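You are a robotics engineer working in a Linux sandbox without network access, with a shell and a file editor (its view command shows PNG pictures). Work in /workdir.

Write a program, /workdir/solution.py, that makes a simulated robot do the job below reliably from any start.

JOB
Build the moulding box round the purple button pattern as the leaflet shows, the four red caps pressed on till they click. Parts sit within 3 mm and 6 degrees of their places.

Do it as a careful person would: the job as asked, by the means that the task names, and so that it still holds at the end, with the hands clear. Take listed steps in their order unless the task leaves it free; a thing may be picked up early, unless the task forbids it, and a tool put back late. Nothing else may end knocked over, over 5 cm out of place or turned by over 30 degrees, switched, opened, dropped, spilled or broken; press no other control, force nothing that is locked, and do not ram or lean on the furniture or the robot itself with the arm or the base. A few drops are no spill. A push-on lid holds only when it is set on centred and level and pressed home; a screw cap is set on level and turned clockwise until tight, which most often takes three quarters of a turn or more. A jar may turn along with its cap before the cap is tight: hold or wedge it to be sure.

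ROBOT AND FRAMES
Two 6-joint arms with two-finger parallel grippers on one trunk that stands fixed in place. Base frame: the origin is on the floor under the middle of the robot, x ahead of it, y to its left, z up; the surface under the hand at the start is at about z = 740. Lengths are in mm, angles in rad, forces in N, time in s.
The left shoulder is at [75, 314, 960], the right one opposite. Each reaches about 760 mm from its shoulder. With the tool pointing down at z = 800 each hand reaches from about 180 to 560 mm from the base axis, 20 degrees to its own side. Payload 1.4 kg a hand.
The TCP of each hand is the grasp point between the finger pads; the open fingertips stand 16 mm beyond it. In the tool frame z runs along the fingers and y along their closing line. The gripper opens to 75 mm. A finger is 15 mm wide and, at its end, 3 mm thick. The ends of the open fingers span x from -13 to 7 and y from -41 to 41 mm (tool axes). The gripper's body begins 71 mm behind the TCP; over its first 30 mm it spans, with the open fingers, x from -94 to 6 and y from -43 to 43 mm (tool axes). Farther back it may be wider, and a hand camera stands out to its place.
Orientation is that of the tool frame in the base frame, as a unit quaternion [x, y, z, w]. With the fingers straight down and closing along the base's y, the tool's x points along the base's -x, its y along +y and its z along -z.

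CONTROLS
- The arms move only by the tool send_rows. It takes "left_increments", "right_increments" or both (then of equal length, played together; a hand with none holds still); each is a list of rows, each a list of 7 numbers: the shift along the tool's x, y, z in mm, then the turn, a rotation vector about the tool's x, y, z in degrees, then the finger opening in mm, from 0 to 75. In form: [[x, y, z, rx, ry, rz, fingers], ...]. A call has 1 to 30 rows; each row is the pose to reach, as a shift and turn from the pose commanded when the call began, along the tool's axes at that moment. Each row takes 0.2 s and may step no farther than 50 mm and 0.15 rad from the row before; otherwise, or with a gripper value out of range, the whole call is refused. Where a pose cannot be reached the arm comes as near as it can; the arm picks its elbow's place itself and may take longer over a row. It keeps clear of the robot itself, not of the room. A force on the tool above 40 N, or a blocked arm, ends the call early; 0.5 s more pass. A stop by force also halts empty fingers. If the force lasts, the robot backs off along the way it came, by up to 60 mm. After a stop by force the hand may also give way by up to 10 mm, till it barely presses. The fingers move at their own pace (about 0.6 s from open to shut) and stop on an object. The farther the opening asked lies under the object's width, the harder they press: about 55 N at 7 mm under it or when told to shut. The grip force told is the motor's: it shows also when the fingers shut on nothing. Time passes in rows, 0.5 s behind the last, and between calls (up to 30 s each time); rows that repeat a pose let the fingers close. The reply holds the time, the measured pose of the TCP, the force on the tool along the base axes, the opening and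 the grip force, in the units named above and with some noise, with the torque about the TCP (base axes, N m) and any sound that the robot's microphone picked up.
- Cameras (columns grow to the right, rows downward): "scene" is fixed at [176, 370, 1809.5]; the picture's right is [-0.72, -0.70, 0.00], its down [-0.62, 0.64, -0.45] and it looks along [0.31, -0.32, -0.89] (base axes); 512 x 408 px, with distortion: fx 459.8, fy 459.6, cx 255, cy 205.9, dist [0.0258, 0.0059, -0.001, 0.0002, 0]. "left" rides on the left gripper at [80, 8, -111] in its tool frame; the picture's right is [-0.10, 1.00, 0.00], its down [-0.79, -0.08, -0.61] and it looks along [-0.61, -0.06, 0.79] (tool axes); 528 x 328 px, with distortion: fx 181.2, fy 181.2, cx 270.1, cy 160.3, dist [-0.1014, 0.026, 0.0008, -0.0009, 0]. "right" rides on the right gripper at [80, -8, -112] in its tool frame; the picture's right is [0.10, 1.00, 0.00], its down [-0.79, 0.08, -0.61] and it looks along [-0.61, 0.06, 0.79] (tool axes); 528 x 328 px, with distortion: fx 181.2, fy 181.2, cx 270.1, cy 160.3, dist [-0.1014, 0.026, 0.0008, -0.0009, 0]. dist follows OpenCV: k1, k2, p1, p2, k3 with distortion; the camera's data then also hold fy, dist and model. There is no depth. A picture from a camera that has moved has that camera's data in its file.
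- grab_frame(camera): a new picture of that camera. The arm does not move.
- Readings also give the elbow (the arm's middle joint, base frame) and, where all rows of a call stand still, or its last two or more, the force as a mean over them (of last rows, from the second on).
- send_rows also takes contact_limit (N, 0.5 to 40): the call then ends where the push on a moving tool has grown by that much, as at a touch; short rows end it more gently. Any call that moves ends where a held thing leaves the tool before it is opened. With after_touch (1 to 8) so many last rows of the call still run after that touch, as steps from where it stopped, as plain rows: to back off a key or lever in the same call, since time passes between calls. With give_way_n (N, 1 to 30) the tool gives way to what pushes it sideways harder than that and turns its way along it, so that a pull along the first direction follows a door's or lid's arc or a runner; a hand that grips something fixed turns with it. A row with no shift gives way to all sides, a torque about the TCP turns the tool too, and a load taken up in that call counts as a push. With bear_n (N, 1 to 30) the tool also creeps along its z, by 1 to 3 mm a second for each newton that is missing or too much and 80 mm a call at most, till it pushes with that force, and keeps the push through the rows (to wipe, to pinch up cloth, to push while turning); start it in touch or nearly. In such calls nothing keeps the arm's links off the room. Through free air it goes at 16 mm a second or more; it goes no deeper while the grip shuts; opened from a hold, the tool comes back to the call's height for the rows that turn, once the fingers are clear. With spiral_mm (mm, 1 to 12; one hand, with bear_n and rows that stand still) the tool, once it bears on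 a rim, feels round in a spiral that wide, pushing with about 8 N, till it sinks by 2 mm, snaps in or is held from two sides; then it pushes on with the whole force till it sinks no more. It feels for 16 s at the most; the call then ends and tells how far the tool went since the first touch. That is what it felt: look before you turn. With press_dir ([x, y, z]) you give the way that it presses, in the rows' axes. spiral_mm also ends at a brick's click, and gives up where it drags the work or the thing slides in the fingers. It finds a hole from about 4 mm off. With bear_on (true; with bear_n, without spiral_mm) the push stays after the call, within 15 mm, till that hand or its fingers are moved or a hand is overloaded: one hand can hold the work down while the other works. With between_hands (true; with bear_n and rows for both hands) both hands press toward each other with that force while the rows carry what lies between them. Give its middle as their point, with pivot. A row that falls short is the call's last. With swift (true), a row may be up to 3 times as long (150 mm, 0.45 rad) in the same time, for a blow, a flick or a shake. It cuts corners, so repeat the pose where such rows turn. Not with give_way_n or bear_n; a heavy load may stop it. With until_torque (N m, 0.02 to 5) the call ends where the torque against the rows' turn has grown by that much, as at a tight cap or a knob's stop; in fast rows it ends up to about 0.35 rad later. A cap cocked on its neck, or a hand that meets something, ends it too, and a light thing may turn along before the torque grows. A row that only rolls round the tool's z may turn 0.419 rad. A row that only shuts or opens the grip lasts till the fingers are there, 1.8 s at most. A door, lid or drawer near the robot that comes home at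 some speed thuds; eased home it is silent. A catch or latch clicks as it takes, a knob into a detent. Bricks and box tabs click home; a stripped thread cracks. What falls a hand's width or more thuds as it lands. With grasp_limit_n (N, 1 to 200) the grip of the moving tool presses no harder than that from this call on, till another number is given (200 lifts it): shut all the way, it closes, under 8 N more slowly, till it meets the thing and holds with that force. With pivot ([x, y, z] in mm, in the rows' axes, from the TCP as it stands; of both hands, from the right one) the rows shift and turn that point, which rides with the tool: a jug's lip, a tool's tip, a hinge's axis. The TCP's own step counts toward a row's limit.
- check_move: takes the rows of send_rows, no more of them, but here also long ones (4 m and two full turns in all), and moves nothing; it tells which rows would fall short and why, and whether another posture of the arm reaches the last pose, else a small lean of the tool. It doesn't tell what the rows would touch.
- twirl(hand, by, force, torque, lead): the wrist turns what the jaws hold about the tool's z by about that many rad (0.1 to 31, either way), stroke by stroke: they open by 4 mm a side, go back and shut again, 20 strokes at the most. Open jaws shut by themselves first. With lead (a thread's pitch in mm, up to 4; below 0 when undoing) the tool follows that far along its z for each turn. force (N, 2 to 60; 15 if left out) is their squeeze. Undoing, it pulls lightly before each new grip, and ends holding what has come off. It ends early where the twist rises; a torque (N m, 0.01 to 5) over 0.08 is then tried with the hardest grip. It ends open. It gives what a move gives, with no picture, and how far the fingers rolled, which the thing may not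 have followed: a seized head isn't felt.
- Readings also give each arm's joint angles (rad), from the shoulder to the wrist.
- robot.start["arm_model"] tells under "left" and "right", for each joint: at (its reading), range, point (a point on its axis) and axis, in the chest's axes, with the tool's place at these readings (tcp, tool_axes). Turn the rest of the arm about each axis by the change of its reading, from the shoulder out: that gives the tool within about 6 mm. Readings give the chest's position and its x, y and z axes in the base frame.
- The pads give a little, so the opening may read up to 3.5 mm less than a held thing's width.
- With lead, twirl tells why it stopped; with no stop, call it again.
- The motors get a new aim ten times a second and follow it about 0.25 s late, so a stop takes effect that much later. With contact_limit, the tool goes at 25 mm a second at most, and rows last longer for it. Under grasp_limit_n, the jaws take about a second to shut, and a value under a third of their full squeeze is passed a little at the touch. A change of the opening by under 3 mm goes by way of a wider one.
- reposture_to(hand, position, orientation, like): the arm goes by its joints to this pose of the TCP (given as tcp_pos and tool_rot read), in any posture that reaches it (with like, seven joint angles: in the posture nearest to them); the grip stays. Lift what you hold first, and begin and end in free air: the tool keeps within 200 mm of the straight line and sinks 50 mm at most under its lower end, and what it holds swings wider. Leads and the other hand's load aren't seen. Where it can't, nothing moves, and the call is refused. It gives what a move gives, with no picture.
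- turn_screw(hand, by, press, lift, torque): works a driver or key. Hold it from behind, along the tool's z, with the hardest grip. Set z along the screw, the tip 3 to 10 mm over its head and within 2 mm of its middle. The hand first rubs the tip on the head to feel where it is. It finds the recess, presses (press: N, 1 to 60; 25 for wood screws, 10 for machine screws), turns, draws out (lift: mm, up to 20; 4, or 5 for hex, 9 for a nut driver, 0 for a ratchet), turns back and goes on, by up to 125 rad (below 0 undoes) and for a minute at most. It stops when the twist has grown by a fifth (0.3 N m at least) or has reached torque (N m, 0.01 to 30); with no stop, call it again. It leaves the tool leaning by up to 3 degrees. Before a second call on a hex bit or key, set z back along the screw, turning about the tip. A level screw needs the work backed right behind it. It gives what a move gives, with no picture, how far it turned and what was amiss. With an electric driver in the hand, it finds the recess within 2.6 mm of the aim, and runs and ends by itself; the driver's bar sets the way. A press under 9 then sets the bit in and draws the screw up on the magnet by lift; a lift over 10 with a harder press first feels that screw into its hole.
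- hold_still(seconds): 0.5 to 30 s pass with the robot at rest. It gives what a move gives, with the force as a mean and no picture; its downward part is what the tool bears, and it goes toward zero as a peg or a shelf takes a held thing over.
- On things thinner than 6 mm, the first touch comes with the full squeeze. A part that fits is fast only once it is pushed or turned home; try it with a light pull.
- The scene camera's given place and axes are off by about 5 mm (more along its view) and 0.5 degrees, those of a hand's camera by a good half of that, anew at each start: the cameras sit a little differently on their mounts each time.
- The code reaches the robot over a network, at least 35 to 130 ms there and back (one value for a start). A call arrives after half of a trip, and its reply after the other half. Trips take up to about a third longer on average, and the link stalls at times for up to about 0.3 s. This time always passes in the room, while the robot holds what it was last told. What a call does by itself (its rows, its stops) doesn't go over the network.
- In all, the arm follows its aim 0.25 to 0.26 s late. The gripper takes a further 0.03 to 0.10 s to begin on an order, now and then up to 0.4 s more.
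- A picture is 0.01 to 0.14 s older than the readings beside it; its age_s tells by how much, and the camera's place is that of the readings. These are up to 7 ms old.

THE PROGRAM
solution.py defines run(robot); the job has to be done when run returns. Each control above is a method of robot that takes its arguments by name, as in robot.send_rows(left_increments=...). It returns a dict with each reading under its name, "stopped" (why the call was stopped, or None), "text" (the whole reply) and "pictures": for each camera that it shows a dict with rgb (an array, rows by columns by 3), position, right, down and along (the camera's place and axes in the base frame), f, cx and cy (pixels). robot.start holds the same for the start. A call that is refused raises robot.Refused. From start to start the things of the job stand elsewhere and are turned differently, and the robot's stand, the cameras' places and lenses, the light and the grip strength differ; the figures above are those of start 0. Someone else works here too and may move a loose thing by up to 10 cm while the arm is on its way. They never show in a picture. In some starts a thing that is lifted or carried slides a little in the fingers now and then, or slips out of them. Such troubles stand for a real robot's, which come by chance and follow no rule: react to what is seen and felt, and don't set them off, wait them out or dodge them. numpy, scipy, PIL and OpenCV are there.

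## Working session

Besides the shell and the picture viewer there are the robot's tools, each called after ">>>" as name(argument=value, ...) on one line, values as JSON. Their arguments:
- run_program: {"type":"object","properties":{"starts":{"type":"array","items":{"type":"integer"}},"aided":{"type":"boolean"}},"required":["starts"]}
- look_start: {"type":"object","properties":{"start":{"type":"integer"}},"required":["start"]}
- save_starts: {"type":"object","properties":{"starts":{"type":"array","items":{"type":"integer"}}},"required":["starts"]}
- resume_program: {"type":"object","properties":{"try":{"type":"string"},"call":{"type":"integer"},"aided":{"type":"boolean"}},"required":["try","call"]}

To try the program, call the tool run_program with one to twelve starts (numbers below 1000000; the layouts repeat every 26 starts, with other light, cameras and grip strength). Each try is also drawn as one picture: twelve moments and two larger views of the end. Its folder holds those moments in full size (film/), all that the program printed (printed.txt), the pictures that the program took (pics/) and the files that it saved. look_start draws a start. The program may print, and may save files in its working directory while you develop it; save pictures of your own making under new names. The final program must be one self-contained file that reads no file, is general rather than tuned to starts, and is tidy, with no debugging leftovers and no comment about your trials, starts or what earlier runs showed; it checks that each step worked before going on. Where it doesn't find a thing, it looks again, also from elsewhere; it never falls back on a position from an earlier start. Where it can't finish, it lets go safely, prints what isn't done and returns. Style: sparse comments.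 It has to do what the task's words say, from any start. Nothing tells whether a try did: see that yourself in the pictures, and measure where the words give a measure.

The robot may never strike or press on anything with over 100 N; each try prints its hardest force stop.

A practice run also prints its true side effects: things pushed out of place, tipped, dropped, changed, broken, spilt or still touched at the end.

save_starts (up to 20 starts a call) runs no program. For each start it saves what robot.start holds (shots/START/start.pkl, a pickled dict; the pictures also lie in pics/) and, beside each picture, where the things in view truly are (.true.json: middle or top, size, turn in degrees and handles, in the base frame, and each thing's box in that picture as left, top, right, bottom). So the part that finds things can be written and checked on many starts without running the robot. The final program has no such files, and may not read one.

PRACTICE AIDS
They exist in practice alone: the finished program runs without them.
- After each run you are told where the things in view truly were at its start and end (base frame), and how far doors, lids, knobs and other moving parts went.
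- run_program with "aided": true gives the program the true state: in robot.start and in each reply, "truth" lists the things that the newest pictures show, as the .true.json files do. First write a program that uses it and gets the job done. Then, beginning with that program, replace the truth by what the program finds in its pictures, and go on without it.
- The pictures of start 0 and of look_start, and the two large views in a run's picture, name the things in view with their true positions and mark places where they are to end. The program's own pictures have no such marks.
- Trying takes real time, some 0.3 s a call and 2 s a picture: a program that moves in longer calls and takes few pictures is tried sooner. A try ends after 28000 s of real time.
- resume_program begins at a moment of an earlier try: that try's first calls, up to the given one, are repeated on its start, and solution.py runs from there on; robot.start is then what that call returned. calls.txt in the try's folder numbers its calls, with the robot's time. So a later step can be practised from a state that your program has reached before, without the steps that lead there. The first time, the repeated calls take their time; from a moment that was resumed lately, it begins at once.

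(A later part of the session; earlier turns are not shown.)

View /workdir/w/a.png

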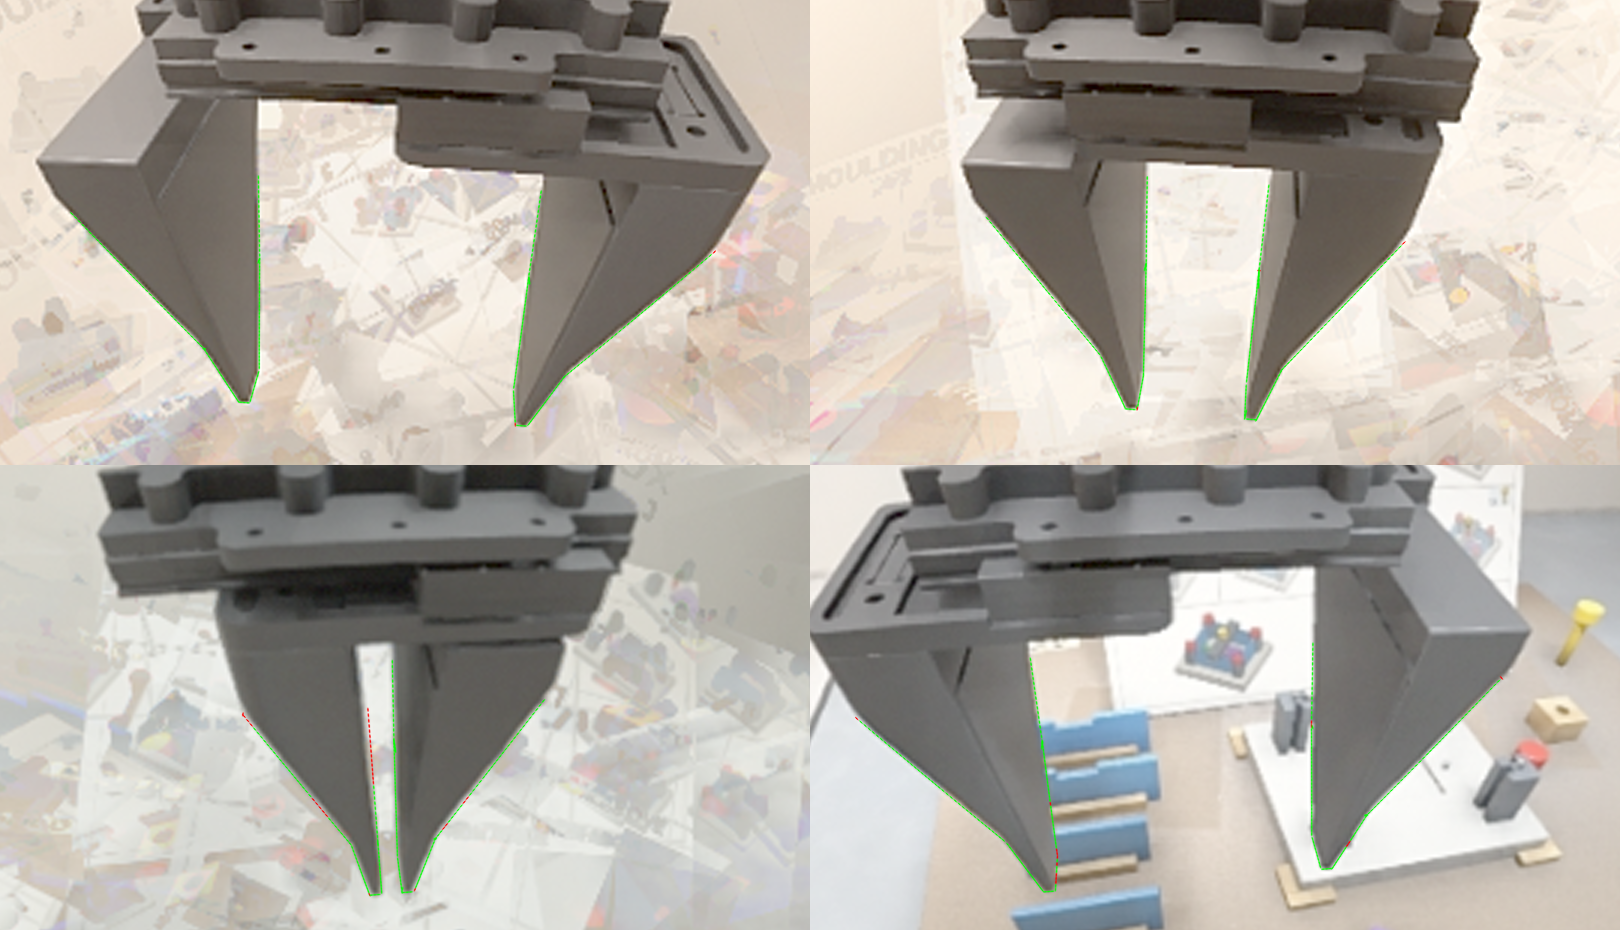

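```bash
cd /workdir && ls -la . src w runs shots | head -120 && wc -l src/*.py w/*.py
```

```text
.:
total 44
drwxr-xr-x  8 agent agent  4096 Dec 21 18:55 .
drwxr-xr-x 22 root  root   4096 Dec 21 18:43 ..
drwxr-xr-x  2 agent agent  4096 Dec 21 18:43 pics
drwxr-xr-x  9 agent agent  4096 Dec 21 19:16 runs
drwxr-xr-x 28 agent agent  4096 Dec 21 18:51 shots
-rw-r--r--  1 agent agent 10412 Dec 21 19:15 solution.py
drwxr-xr-x  2 agent agent  4096 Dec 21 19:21 src
drwxr-xr-x  3 agent agent  4096 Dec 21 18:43 start0
drwxr-xr-x  2 agent agent  4096 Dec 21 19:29 w

runs:
total 36
drwxr-xr-x 9 agent agent 4096 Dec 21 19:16 .
drwxr-xr-x 8 agent agent 4096 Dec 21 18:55 ..
drwxr-xr-x 3 agent agent 4096 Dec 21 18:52 003_start3
drwxr-xr-x 4 agent agent 4096 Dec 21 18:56 004_start0
drwxr-xr-x 4 agent agent 4096 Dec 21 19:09 005_start0
drwxr-xr-x 4 agent agent 4096 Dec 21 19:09 005_start11
drwxr-xr-x 4 agent agent 4096 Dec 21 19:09 005_start3
drwxr-xr-x 4 agent agent 4096 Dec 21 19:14 006_start0
drwxr-xr-x 4 agent agent 4096 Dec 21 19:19 007_start0

shots:
total 112
drwxr-xr-x 28 agent agent 4096 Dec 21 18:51 .
drwxr-xr-x  8 agent agent 4096 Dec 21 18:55 ..
drwxr-xr-x  3 agent agent 4096 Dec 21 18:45 0
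drwxr-xr-x  3 agent agent 4096 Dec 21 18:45 1
drwxr-xr-x  3 agent agent 4096 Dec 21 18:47 10
drwxr-xr-x  3 agent agent 4096 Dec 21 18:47 11
drwxr-xr-x  3 agent agent 4096 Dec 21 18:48 12
drwxr-xr-x  3 agent agent 4096 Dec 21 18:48 13
drwxr-xr-x  3 agent agent 4096 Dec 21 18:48 14
drwxr-xr-x  3 agent agent 4096 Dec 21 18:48 15
drwxr-xr-x  3 agent agent 4096 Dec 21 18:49 16
drwxr-xr-x  3 agent agent 4096 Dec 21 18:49 17
drwxr-xr-x  3 agent agent 4096 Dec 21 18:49 18
drwxr-xr-x  3 agent agent 4096 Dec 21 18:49 19
drwxr-xr-x  3 agent agent 4096 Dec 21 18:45 2
drwxr-xr-x  3 agent agent 4096 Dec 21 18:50 20
drwxr-xr-x  3 agent agent 4096 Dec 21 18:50 21
drwxr-xr-x  3 agent agent 4096 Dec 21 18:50 22
drwxr-xr-x  3 agent agent 4096 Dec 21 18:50 23
drwxr-xr-x  3 agent agent 4096 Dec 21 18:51 24
drwxr-xr-x  3 agent agent 4096 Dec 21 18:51 25
drwxr-xr-x  3 agent agent 4096 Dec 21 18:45 3
drwxr-xr-x  3 agent agent 4096 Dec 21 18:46 4
drwxr-xr-x  3 agent agent 4096 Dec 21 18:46 5
drwxr-xr-x  3 agent agent 4096 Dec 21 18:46 6
drwxr-xr-x  3 agent agent 4096 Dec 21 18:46 7
drwxr-xr-x  3 agent agent 4096 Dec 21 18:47 8
drwxr-xr-x  3 agent agent 4096 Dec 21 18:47 9

src:
total 60
drwxr-xr-x 2 agent agent  4096 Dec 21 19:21 .
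drwxr-xr-x 8 agent agent  4096 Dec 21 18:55 ..
-rw-r--r-- 1 agent agent  6919 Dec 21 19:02 a_geom.py
-rw-r--r-- 1 agent agent  4940 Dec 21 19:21 b_shapes.py
-rw-r--r-- 1 agent agent 10369 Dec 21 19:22 c_vision.py
-rw-r--r-- 1 agent agent  2164 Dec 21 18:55 ex1.py
-rw-r--r-- 1 agent agent  1447 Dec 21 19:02 ex2.py
-rw-r--r-- 1 agent agent  1468 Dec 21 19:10 ex3.py
-rw-r--r-- 1 agent agent   855 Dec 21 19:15 ex4.py
-rw-r--r-- 1 agent agent  2638 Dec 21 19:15 ex_lib.py
-rw-r--r-- 1 agent agent  3479 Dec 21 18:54 explore_lib.py

w:
total 11668
drwxr-xr-x 2 agent agent    4096 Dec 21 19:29 .
drwxr-xr-x 8 agent agent    4096 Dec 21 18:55 ..
-rw-r--r-- 1 agent agent 1595073 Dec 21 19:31 a.png
-rw-r--r-- 1 agent agent 2077492 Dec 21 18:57 b.png
-rw-r--r-- 1 agent agent     502 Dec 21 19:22 ba.py
-rw-r--r-- 1 agent agent    1434 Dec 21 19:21 dev.py
-rw-r--r-- 1 agent agent    1533 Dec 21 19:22 fit0.py
-rw-r--r-- 1 agent agent    1123 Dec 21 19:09 fric.py
-rw-r--r-- 1 agent agent  136850 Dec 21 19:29 located.pkl
-rw-r--r-- 1 agent agent 2789124 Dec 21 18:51 m0.png
-rw-r--r-- 1 agent agent 2811167 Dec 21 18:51 m1.png
-rw-r--r-- 1 agent agent 2473088 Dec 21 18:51 m2.png
-rw-r--r-- 1 agent agent    2392 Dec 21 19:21 models0.py
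-rw-r--r-- 1 agent agent     845 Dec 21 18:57 mont.py
-rw-r--r-- 1 agent agent    1150 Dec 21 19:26 par.pkl
-rw-r--r-- 1 agent agent    1277 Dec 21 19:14 plot.py
-rw-r--r-- 1 agent agent     753 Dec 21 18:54 reach.py
-rw-r--r-- 1 agent agent    3601 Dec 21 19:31 t.py
-rw-r--r-- 1 agent agent    1816 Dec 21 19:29 t2.py
  177 src/a_geom.py
   99 src/b_shapes.py
  197 src/c_vision.py
   38 src/ex1.py
   26 src/ex2.py
   24 src/ex3.py
   16 src/ex4.py
   43 src/ex_lib.py
   71 src/explore_lib.py
   10 w/ba.py
   25 w/dev.py
   27 w/fit0.py
   23 w/fric.py
   35 w/models0.py
   15 w/mont.py
   20 w/plot.py
   21 w/reach.py
   59 w/t.py
   23 w/t2.py
  949 total
```

```bash
cd /workdir && cat src/a_geom.py src/b_shapes.py
```

```text
import itertools
import math

import cv2
import numpy as np
from scipy.spatial import ConvexHull
from scipy.spatial.transform import Rotation

X, Y, Z = np.eye(3)
SIDES = ("left", "right")


# ---------------------------------------------------------------- frames

def norm(v):
    return float(np.linalg.norm(v))


def unit(v):
    v = np.asarray(v, float)
    return v / np.maximum(np.linalg.norm(v, axis=-1, keepdims=True), 1e-12)


def rotation(vec):
    return cv2.Rodrigues(np.asarray(vec, float).reshape(3, 1))[0]


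def rotvec(R):
    return Rotation.from_matrix(R).as_rotvec()


def turn(axis, degrees):
    return rotation(unit(axis) * math.radians(degrees))


def frame(p=(0, 0, 0), R=None):
    T = np.eye(4)
    T[:3, 3] = p
    if R is not None:
        T[:3, :3] = R
    return T


def inverse(T):
    return frame(-T[:3, :3].T @ T[:3, 3], T[:3, :3].T)


def apply(T, points):
    return np.asarray(points, float) @ T[:3, :3].T + T[:3, 3]


def shifted(T, offset):
    return frame(T[:3, 3] + offset, T[:3, :3])


def nudged(T, d):
    """T shifted by d[:3] and turned by d[3:] about its own origin, in the parent's axes."""
    return frame(T[:3, 3] + d[:3], rotation(d[3:]) @ T[:3, :3])


def gap(T, start):
    """The nudge that takes start to T."""
    return np.r_[T[:3, 3] - start[:3, 3], rotvec(T[:3, :3] @ start[:3, :3].T)]


def skew(v):
    return np.array([[0, -v[2], v[1]], [v[2], 0, -v[0]], [-v[1], v[0], 0.0]])


def angle(a, b):
    return math.degrees(math.acos(np.clip(unit(a) @ unit(b), -1, 1)))


def wrap(degrees):
    return (degrees + 180) % 360 - 180


def heading(v):
    return math.degrees(math.atan2(v[1], v[0]))


def swing(a, b):
    """The shortest rotation that takes direction a to direction b."""
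    axis = np.cross(a, b)
    if norm(axis) < 1e-9:
        axis = np.cross(a, X if abs(unit(a)[0]) < 0.9 else Y)
    return turn(axis, angle(a, b))


def tool_down(azimuth, lean=0.0, roll=0.0):
    """Fingers down, spun by roll, then leant so that their tips point out along the azimuth."""
    return turn(Z, azimuth) @ turn(Y, -lean) @ turn(Z, roll) @ np.diag([-1.0, 1.0, -1.0])


# ---------------------------------------------------------------- kinematics

class Kinematics:
    """Closed-form model of one arm: yaw, three pitches, wrist yaw and roll."""

    JOINTS = [0, 1, 3, 4, 5, 6]
    STRAIGHT = np.array([0, math.pi / 2, 0, 0, math.pi / 2, 0])

    def __init__(self, model, chest):
        T, points, axes = np.eye(4), [], []
        for j, q in zip(self.JOINTS, self.STRAIGHT):
            point, axis = np.add(model["point"][j], chest), unit(model["axis"][j])
            points.append(apply(T, point))
            axes.append(T[:3, :3] @ axis)
            R = rotation(axis * (q - model["at"][j]))
            T = T @ frame(point - R @ point, R)
        tcp = apply(T, np.add(model["tcp"], chest))
        self.low, self.high = np.array(model["range"])[self.JOINTS].T
        self.base = np.array([points[0][0], points[0][1], points[1][2]])
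        self.offset = points[1][0] - points[0][0]
        self.upper = points[2][0] - points[1][0]
        fore = points[3] - points[2]
        self.fore, self.crook = math.hypot(fore[0], fore[2]), math.atan2(fore[2], fore[0])
        self.link = points[4][0] - points[3][0]
        self.hand = np.array([points[3][2] - tcp[2], 0, tcp[0] - points[4][0]])
        self.signs = np.sign([axes[0][2], axes[4][2], axes[5][0]])

    def chain(self, q):
        """The tool's pose, and a point on each joint's axis with that axis."""
        yaw = self.signs[0] * q[0]
        out, across = np.array([math.cos(yaw), math.sin(yaw), 0]), np.array([-math.sin(yaw), math.cos(yaw), 0])
        pitch = q[1] - math.pi / 2 + np.array([0, q[2] - self.crook, q[2] + q[3]])
        links = np.cos(pitch)[:, None] * out - np.sin(pitch)[:, None] * Z
        shoulder = self.base + self.offset * out
        elbow, wrist, knuckle = shoulder + np.cumsum(links * [[self.upper], [self.fore], [self.link]], axis=0)
        up = math.sin(pitch[2]) * out + math.cos(pitch[2]) * Z
        side, roll = self.signs[1] * (q[4] - math.pi / 2), self.signs[2] * q[5]
        z = math.cos(side) * links[2] + math.sin(side) * across
        y = math.cos(side) * across - math.sin(side) * links[2]
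        R = np.array([math.sin(roll) * y - math.cos(roll) * up, math.cos(roll) * y + math.sin(roll) * up, z]).T
        points = np.array([self.base, shoulder, elbow, wrist, knuckle, knuckle])
        axes = np.array([self.signs[0] * Z, across, across, across, self.signs[1] * up, self.signs[2] * z])
        return frame(knuckle + R @ self.hand, R), points, axes

    def pose(self, q):
        return self.chain(q)[0]

    def jacobian(self, q):
        T, points, axes = self.chain(q)
        return np.vstack([np.cross(axes, T[:3, 3] - points).T, axes.T])

    def solve(self, T):
        """Joint angles for one pose or a stack of poses; NaN where the arm is too short."""
        R, x, z = T[..., :3, :3], T[..., :3, 0], T[..., :3, 2]
        knuckle = T[..., :3, 3] - R @ self.hand - self.base
        yaw = np.arctan2(knuckle[..., 1], knuckle[..., 0])
        out = np.stack([np.cos(yaw), np.sin(yaw), 0 * yaw], -1)
        across = np.stack([-np.sin(yaw), np.cos(yaw), 0 * yaw], -1)
        side = np.arcsin(np.clip((z * across).sum(-1), -1, 1))
        pitch = np.arctan2(-z[..., 2], (z * out).sum(-1))
        up = np.sin(pitch)[..., None] * out + np.cos(pitch)[..., None] * Z
        roll = np.arctan2((T[..., :3, 1] * up).sum(-1), -(x * up).sum(-1))
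        r = np.hypot(knuckle[..., 0], knuckle[..., 1]) - self.offset - self.link * np.cos(pitch)
        drop = -knuckle[..., 2] - self.link * np.sin(pitch)
        cosine = (r * r + drop * drop - self.upper ** 2 - self.fore ** 2) / (2 * self.upper * self.fore)
        bend = np.arccos(np.where(np.abs(cosine) <= 1, cosine, np.nan))
        upper = np.arctan2(drop, r) - np.arctan2(self.fore * np.sin(bend), self.upper + self.fore * np.cos(bend))
        elbow = bend + self.crook
        return np.stack([self.signs[0] * yaw, upper + math.pi / 2, elbow, pitch - upper - elbow,
                         self.signs[1] * side + math.pi / 2, self.signs[2] * roll], -1)

    def slack(self, q):
        """How far (rad) the posture is from the nearest joint limit or the stretched elbow."""
        room = np.minimum(q - self.low, self.high - q)
        room[..., 2] = np.minimum(room[..., 2], (q[..., 2] - self.crook) / 3)
        return np.nan_to_num(room.min(-1), nan=-1.0)

    def joints_of(self, reply, side):
        q = np.array(reply[side + "_joint angles"])[self.JOINTS]
        T = frame(reply[side + "_tcp_pos"], Rotation.from_quat(reply[side + "_tool_rot"]).as_matrix())
        weight = np.array([10.0] * 3 + [1200.0] * 3)
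        J = self.jacobian(q) * weight[:, None]
        return q + np.linalg.solve(J.T @ J + np.eye(6) / 0.0006 ** 2, J.T @ (gap(T, self.pose(q)) * weight))


# ---------------------------------------------------------------- shapes

COLOURS = {
    "table": (150, 152, 155), "board": (190, 152, 118), "wood": (215, 170, 105), "plate": (240, 236, 226),
    "paper": (240, 236, 228), "post": (105, 107, 112), "steel": (150, 148, 145), "finger": (48, 48, 48),
    "red": (235, 70, 58), "green": (75, 175, 75), "yellow": (245, 205, 45), "blue": (95, 155, 210),
    "purple": (180, 120, 215), "grey": (118, 120, 124), "hole": (25, 25, 25),
}
STUFF = list(COLOURS)
PALETTE = np.array(list(COLOURS.values()), float)


class Solid:
    """The convex hull of some points. Only marked solids are matched against pictures."""

    def __init__(self, points, stuff, marked=True):
        hull = ConvexHull(points)
        points = np.asarray(points, float)
        same = np.abs(hull.equations[:, None] - hull.equations).max(-1) < 1e-5
        first, face = np.unique(same.argmax(1), return_inverse=True)
        self.planes = hull.equations[first]
        self.corners = points[hull.vertices]
        edges = [(*np.delete(hull.simplices[i], k), face[i], face[n])
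                 for i, row in enumerate(hull.neighbors) for k, n in enumerate(row) if face[i] < face[n]]
        edges = np.array(edges)
        self.ends, self.faces = points[edges[:, :2]], self.planes[edges[:, 2:]]
        self.stuff, self.marked = STUFF.index(stuff), marked
        self.centre = (self.corners.min(0) + self.corners.max(0)) / 2
        self.radius = np.linalg.norm(self.corners - self.centre, axis=1).max()


def box(x, y, z, stuff, bevel=0.0, marked=True):
    corners = np.array(list(itertools.product(x, y, z)), float)
    inward = np.sign(corners.mean(0) - corners) * bevel
    return Solid(np.vstack([corners + inward * (1 - axis) for axis in np.eye(3)]), stuff, marked)


def lathe(profile, stuff, at=(0, 0, 0), facets=24, marked=True):
    a = np.arange(facets) * 2 * math.pi / facets
    grow = 1 + (1 - math.cos(math.pi / facets)) * 2 / 3
    rings = [np.c_[r * grow * np.cos(a), r * grow * np.sin(a), z + 0 * a] for r, z in profile]
    return Solid(np.vstack(rings) + at, stuff, marked)


class Shape:
    """A rigid union of convex solids."""

    def __init__(self, solids):
        self.solids = solids
        self.centres = np.array([s.centre for s in solids])
        self.radii = np.array([s.radius for s in solids])
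        self.stuffs = np.array([s.stuff for s in solids])
        self.corners = np.vstack([s.corners for s in solids])
        marked = [s for s in solids if s.marked]
        self.ends = np.vstack([s.ends for s in marked] + [np.zeros((0, 2, 3))])
        self.faces = np.vstack([s.faces for s in marked] + [np.zeros((0, 2, 4))])
        self.owner = np.repeat([i for i, s in enumerate(solids) if s.marked], [len(s.ends) for s in marked]).astype(int)

    def cast(self, origin, rays):
        """Distance, solid and surface normal of each unit ray's first hit."""
        depth, which, normal = np.full(len(rays), np.inf), np.zeros(len(rays), int), np.zeros((len(rays), 3))
        offset = self.centres - origin
        along = rays @ offset.T
        near = ((offset ** 2).sum(1) - along ** 2 < self.radii ** 2) & (along > -self.radii)
        for k in np.flatnonzero(near.any(0)):
            rows, planes = np.flatnonzero(near[:, k]), self.solids[k].planes
            slope = rays[rows] @ planes[:, :3].T
            slope[np.abs(slope) < 1e-9] = 1e-9
            t = -(planes[:, :3] @ origin + planes[:, 3]) / slope
            entries = np.where(slope < 0, t, -np.inf)
            entry = entries.max(1)
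            hit = (entry < np.where(slope > 0, t, np.inf).min(1)) & (entry > 0) & (entry < depth[rows])
            rows = rows[hit]
            depth[rows], which[rows], normal[rows] = entry[hit], k, planes[entries[hit].argmax(1), :3]
        return depth, which, normal

    def outline(self, eye):
        """Edges that are silhouettes or sharp creases from this point of view."""
        front = self.faces[:, :, :3] @ eye + self.faces[:, :, 3] > 0
        sharp = (self.faces[:, 0, :3] * self.faces[:, 1, :3]).sum(1) < 0.5
        keep = (front[:, 0] != front[:, 1]) | (front[:, 0] & sharp)
        return self.ends[keep], self.owner[keep]

    def clearance(self, points, reach):
        """A lower bound on each point's distance from the shape; negative inside, reach at most."""
        result = np.full(len(points), float(reach))
        apart = (points ** 2).sum(1)[:, None] - 2 * points @ self.centres.T + (self.centres ** 2).sum(1)
        near = apart < (self.radii + reach) ** 2
        for k in np.flatnonzero(near.any(0)):
            rows, planes = np.flatnonzero(near[:, k]), self.solids[k].planes
            result[rows] = np.minimum(result[rows], (points[rows] @ planes[:, :3].T + planes[:, 3]).max(1))
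        return result


class Body:
    def __init__(self, shape, pose, marked=True):
        self.shape, self.pose, self.marked = shape, pose, marked
```

```bash
cd /workdir && cat src/c_vision.py src/ex_lib.py
```

```text
# ---------------------------------------------------------------- pictures

def features(rgb):
    """Log brightness and two chroma channels."""
    rgb = np.asarray(rgb, np.float32)
    r, g, b = rgb[..., 0], rgb[..., 1], rgb[..., 2]
    total = r + g + b + 36
    return np.stack([np.log(total), 6 * (r - g) / total, 6 * (b - (r + g) / 2) / total], -1)


def sample(image, uv):
    grid = np.asarray(uv, np.float32).reshape(len(uv), -1, 2)
    values = cv2.remap(image, grid, None, cv2.INTER_LINEAR, borderMode=cv2.BORDER_REPLICATE)
    return values.reshape(uv.shape[:-1] + image.shape[2:])


class Picture:
    """One camera frame. Its pose has x to the right, y down and z along the view."""

    def __init__(self, data, balance=(1, 1, 1)):
        self.raw = np.asarray(data["rgb"], np.float32)
        self.rebalance(balance)
        self.size = np.array(self.raw.shape[1::-1])
        self.focal = np.array([data["f"], data.get("fy", data["f"])], float)
        self.centre = np.array([data["cx"], data["cy"]], float)
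        self.dist = np.array(data.get("dist", np.zeros(5)), float)
        axes = Rotation.from_matrix(np.array([data["right"], data["down"], data["along"]]).T).as_matrix()
        self.read = frame(data["position"], axes)
        self.pose = self.read.copy()

    def rebalance(self, balance):
        self.rgb = self.raw * np.float32(balance)
        self.features = features(self.rgb)

    def bend(self, xy):
        k1, k2, p1, p2, k3 = self.dist
        x, y = xy[..., 0], xy[..., 1]
        r2 = x * x + y * y
        radial = 1 + r2 * (k1 + r2 * (k2 + r2 * k3))
        return np.stack([x * radial + 2 * p1 * x * y + p2 * (r2 + 2 * x * x),
                         y * radial + 2 * p2 * x * y + p1 * (r2 + 2 * y * y)], -1)

    def pixels(self, points):
        local = apply(inverse(self.pose), points)
        xy = np.clip(local[..., :2] / np.maximum(local[..., 2:], 1.0), -3, 3)
        return np.where(local[..., 2:] > 15, self.bend(xy) * self.focal + self.centre, -1e4)

    def slopes(self, points):
        """Change of each point's pixel with its position."""
        return np.stack([self.pixels(points + 0.05 * a) - self.pixels(points - 0.05 * a) for a in np.eye(3)], -1) * 10

    def rays(self, uv):
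        goal = (np.asarray(uv, float) - self.centre) / self.focal
        xy = goal.copy()
        for _ in range(9):
            xy += (goal - self.bend(xy)) * 0.9
        return unit(np.concatenate([xy, np.ones_like(xy[..., :1])], -1)) @ self.pose[:3, :3].T

    def inside(self, uv, margin=3):
        return ((uv > margin) & (uv < self.size - 1 - margin)).all(-1)

    def on_level(self, uv, z):
        rays, eye = self.rays(uv), self.pose[:3, 3]
        return eye + rays * ((z - eye[2]) / np.minimum(rays[..., 2], -1e-3))[..., None]


def cast(eye, rays, bodies):
    """Distance, body, stuff and normal of each ray's first hit; body -1 where there is none."""
    n = len(rays)
    depth, body, stuff, normal = np.full(n, np.inf), np.full(n, -1), np.zeros(n, int), np.tile(Z, (n, 1))
    for i, b in enumerate(bodies):
        R = b.pose[:3, :3]
        d, which, facing = b.shape.cast((eye - b.pose[:3, 3]) @ R, rays @ R)
        hit = d < depth
        depth[hit], body[hit], stuff[hit], normal[hit] = d[hit], i, b.shape.stuffs[which[hit]], facing[hit] @ R.T
    return depth, body, stuff, normal


class Edges:
    """Points on the model's visible edges, with the colour step that the picture should show there."""

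    def __init__(self, picture, bodies, spacing=3.0):
        eye = picture.pose[:3, 3]
        ends, body, solid, pitch = [], [], [], []
        for i, b in enumerate(bodies):
            if b.marked:
                lines, owner = b.shape.outline(apply(inverse(b.pose), eye))
                ends.append(apply(b.pose, lines))
                body.append(np.full(len(lines), i))
                solid.append(owner)
                pitch.append(np.clip(b.shape.radii[owner] / 50, 0.6, 2.5) * spacing)
        ends, body, solid, pitch = (np.concatenate(a) for a in (ends, body, solid, pitch))
        line, share = self.spread(picture, ends, pitch)
        points = ends[line, 0] + (ends[line, 1] - ends[line, 0]) * share[:, None]
        uv = picture.pixels(points)
        keep = picture.inside(uv)
        keep[keep] = cast(eye, unit(points[keep] - eye), bodies)[0] > np.linalg.norm(points[keep] - eye, axis=1) - 0.6
        line, self.points, self.uv = line[keep], points[keep], uv[keep]
        self.body, self.solid = body[line], solid[line]
        self.slopes = picture.slopes(self.points)
        self.tangent = unit(np.einsum("nij,nj->ni", self.slopes, ends[line, 1] - ends[line, 0]))
        self.normal = self.tangent[:, ::-1] * [1, -1]
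        self.describe(picture, bodies)

    @staticmethod
    def spread(picture, ends, pitch):
        """Shares along the lines that lie about evenly spaced in the picture."""
        cuts = np.ceil(np.linalg.norm(ends[:, 1] - ends[:, 0], axis=1) / 25).astype(int)
        line = np.repeat(np.arange(len(ends)), cuts)
        start = (np.arange(len(line)) - np.repeat(np.cumsum(cuts) - cuts, cuts)) / cuts[line]
        a, b = (picture.pixels(ends[line, 0] + (ends[line, 1] - ends[line, 0]) * s[:, None])
                for s in (start, start + 1 / cuts[line]))
        shown = picture.inside(a, -60) & picture.inside(b, -60)
        length = np.where(shown, np.linalg.norm(b - a, axis=1) / pitch[line], 0)
        total = np.cumsum(length)
        marks = np.arange(0.5, total[-1], 1.0) if len(total) else np.zeros(0)
        piece = np.searchsorted(total, marks)
        return line[piece], start[piece] + (1 - (total[piece] - marks) / length[piece]) / cuts[line[piece]]

    def describe(self, picture, bodies):
        probes = self.uv[:, None] + self.normal[:, None] * np.array([-0.5, 0.5, -1.8, 1.8])[:, None]
        _, body, stuff, normal = cast(picture.pose[:3, 3], picture.rays(probes.reshape(-1, 2)), bodies)
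        shade = np.where(stuff == STUFF.index("paper"), 1, 0.58 + 0.42 * np.clip(normal[:, 2], -0.4, 1))
        look = features(PALETTE[stuff] * shade[:, None]).reshape(-1, 4, 3)
        body, stuff = body.reshape(-1, 4), stuff.reshape(-1, 4)
        self.step, self.stuffs = look[:, 1] - look[:, 0], stuff[:, :2]
        self.outward = (body[:, 0] == self.body).astype(float) - (body[:, 1] == self.body)
        self.contrast = np.linalg.norm(self.step, axis=1)
        plain = np.linalg.norm(look[:, 2:] - look[:, :2], axis=2).max(1) < 0.5 * self.contrast
        self.select(plain & (self.contrast > 0.25) & (body[:, :2] >= 0).all(1))

    def select(self, keep):
        for name, value in list(vars(self).items()):
            setattr(self, name, value[keep])

    def motion(self, about):
        """Change of each pixel as the point is nudged about a centre: n x 2 x 6."""
        arm = self.points - about
        return np.concatenate([self.slopes, np.cross(arm[:, None], self.slopes)], -1)

    def find(self, picture, reach):
        """Offsets along the normals to the picture's edges, and whether there is one."""
        s = np.arange(-reach - 2.5, reach + 2.6, 0.5)
        line = self.uv[:, None] + self.normal[:, None] * s[:, None]
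        rgb = sum(sample(picture.rgb, line + t * self.tangent[:, None]) for t in (-0.7, 0, 0.7)) / 3
        look = features(rgb)
        rise = (look[:, 4:] - look[:, :-4]) @ (self.step / self.contrast[:, None] ** 2)[:, :, None]
        rise = rise[:, 3:-3, 0]
        score = np.minimum(rise, 0.6 + 0.1 * rise) * np.exp(-0.5 * (s[5:-5] / (1.2 * reach)) ** 2)
        rows, k = np.arange(len(rgb)), score.argmax(1)
        found = rise[rows, k] > 0.22
        window = rgb[rows[:, None], k[:, None] + np.arange(11)]
        change = window[:, 8:10].mean(1) - window[:, 1:3].mean(1)
        change -= 0.5 * change.mean(1, keepdims=True)
        slope = np.einsum("nkc,nc->nk", window[:, 2:] - window[:, :-2], unit(change))
        slope = np.maximum(slope - 0.35 * slope[:, 2:7].max(1, keepdims=True), 0) + 1e-9
        return s[k + 5] + slope @ np.arange(-2, 2.1, 0.5) / slope.sum(1), found


def search(picture, edges, about, spread, rng, blurs, hidden=None, tries=500):
    """The nudge of the edges, within the given covariance, that lays them best on the picture."""
    some = rng.permutation(len(edges.uv))[:320]
    arm, normal = (edges.points[some] - about).astype(np.float32), edges.normal[some].astype(np.float32)
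    step = (edges.step[some] / edges.contrast[some, None] ** 2).astype(np.float32)
    root, view = np.linalg.cholesky(spread + 1e-12 * np.eye(6)), picture.pose[:3, :3]
    draws = rng.normal(size=(3 * tries, 6))
    draws[0] = 0
    for blur in blurs:
        image = cv2.GaussianBlur(picture.features, (0, 0), blur * 0.7)
        if hidden is not None:
            image[hidden] = np.nan
        nudges = draws @ root.T
        R = (view.T @ Rotation.from_rotvec(nudges[:, 3:]).as_matrix()).astype(np.float32)
        t = ((about + nudges[:, :3] - picture.pose[:3, 3]) @ view).astype(np.float32)
        local = arm @ R.transpose(0, 2, 1) + t[:, None]
        uv = picture.bend(local[..., :2] / np.maximum(local[..., 2:], 10)) * np.float32(picture.focal)
        uv += np.float32(picture.centre)
        rise = ((sample(image, uv + normal * blur) - sample(image, uv - normal * blur)) * step).sum(-1)
        rise = np.where(picture.inside(uv, 1) & np.isfinite(rise), np.clip(rise, -0.2, 0.7), 0.12)
        score = rise.mean(1) - 0.002 * (draws ** 2).sum(1)
        elite = draws[np.argsort(-score)[:tries // 20]]
        jitter = np.cov(elite.T) * 0.5 + 0.002 * np.eye(6)
        parents = elite[(rng.random(tries) ** 2 * len(elite)).astype(int)]
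        draws = np.vstack([elite[:5], parents + rng.multivariate_normal(np.zeros(6), jitter, tries)])
    return root @ elite[0], float(score.max())


def robust_step(design, offsets, found, information, pull, scale, noise=0.9):
    """Robust least squares with a prior that pulls the step toward pull."""
    step = np.zeros(design.shape[1])
    for width in (2 * scale, 1.4 * scale, scale, scale):
        weight = found / (1 + ((offsets - design @ step) / width) ** 2) ** 2 / noise ** 2
        total = design.T @ (design * weight[:, None]) + information
        step = np.linalg.solve(total, design.T @ (weight * offsets) + information @ pull)
    return step, total, offsets - design @ step

import pickle, time
class Ex:
    def __init__(self, robot):
        self.robot = robot; s = robot.start; self.last = s; self.log = []
        self.kin = {h: Kinematics(s['arm_model'][h], s['chest position']) for h in SIDES}
        self.qc = {h: self.kin[h].joints_of(s, h) for h in SIDES}
        self.w = {'left': 75, 'right': 75}
        self.rec('start', s)
    def rec(self, tag, r):
        if 'time_s' in r: self.last = r
        self.log.append(dict(tag=tag, qc=dict(self.qc), wall=time.time(), **r))
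    def q(self, h): return self.kin[h].joints_of(self.last, h)
    def goq(self, h, q, w=None, step=30, hold=0, tag='move', line=False, quiet=False, **kw):
        K = self.kin[h]; q0 = self.qc[h]; T0 = K.pose(q0); w = self.w[h] if w is None else w
        T1 = K.pose(q); d = gap(T1, T0)
        n = max(1, math.ceil(norm(d[:3]) / step), math.ceil(np.abs(q - q0).max() / 0.09), math.ceil(norm(d[3:]) / 0.1))
        Ts = [nudged(T0, d * k / n) if line else K.pose(q0 + (q - q0) * k / n) for k in range(1, n + 1)] + [T1] * hold
        for i in range(0, len(Ts), 30):
            rows = [[*map(float, (inverse(T0) @ T)[:3, 3]), *map(float, np.degrees(rotvec(T0[:3, :3].T @ T[:3, :3]))), float(w)] for T in Ts[i:i + 30]]
            r = self.robot.send_rows(**{h + '_increments': rows}, **kw)
            T0 = Ts[i:i + 30][-1]
        self.qc[h] = np.array(q); self.w[h] = w
        self.rec(tag, r)
        if not quiet:
            e = gap(K.pose(self.q(h)), T1)
            print(tag, h, 't', r['time_s'], T1[:3, 3].round(1), 'err', e[:3].round(1), np.degrees(e[3:]).round(1), 'F', r[h + '_contact_force'], 'w', r[h + '_width'], r['stopped'], 'REACH' if 'reach' in r['text'] else '')
        return r
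    def go(self, h, p, R, **kw):
        q = self.kin[h].solve(frame(p, R))
        if self.kin[h].slack(q) < 0.02:
            print('skip', h, p, q); return None
        return self.goq(h, q, **kw)
    def az(self, h, p): return heading(np.subtract(p, self.kin[h].base))
    def shot(self, c, tag='shot'):
        r = self.robot.grab_frame(camera=c); self.rec(tag, r); return r
    def save(self): pickle.dump(self.log, open('log.pkl', 'wb'))
    def play(self, h, qs, tag='play', w=None, **kw):
        K = self.kin[h]; T0 = K.pose(self.qc[h]); w = self.w[h] if w is None else w
        rows = [[*map(float, (inverse(T0) @ T)[:3, 3]), *map(float, np.degrees(rotvec(T0[:3, :3].T @ T[:3, :3]))), float(w)] for T in map(K.pose, qs)]
        r = self.robot.send_rows(**{h + '_increments': rows}, **kw)
        self.qc[h] = np.array(qs[-1]); self.w[h] = w; self.rec(tag, r); self.log[-1]['qs'] = np.array(qs)
        return r
```

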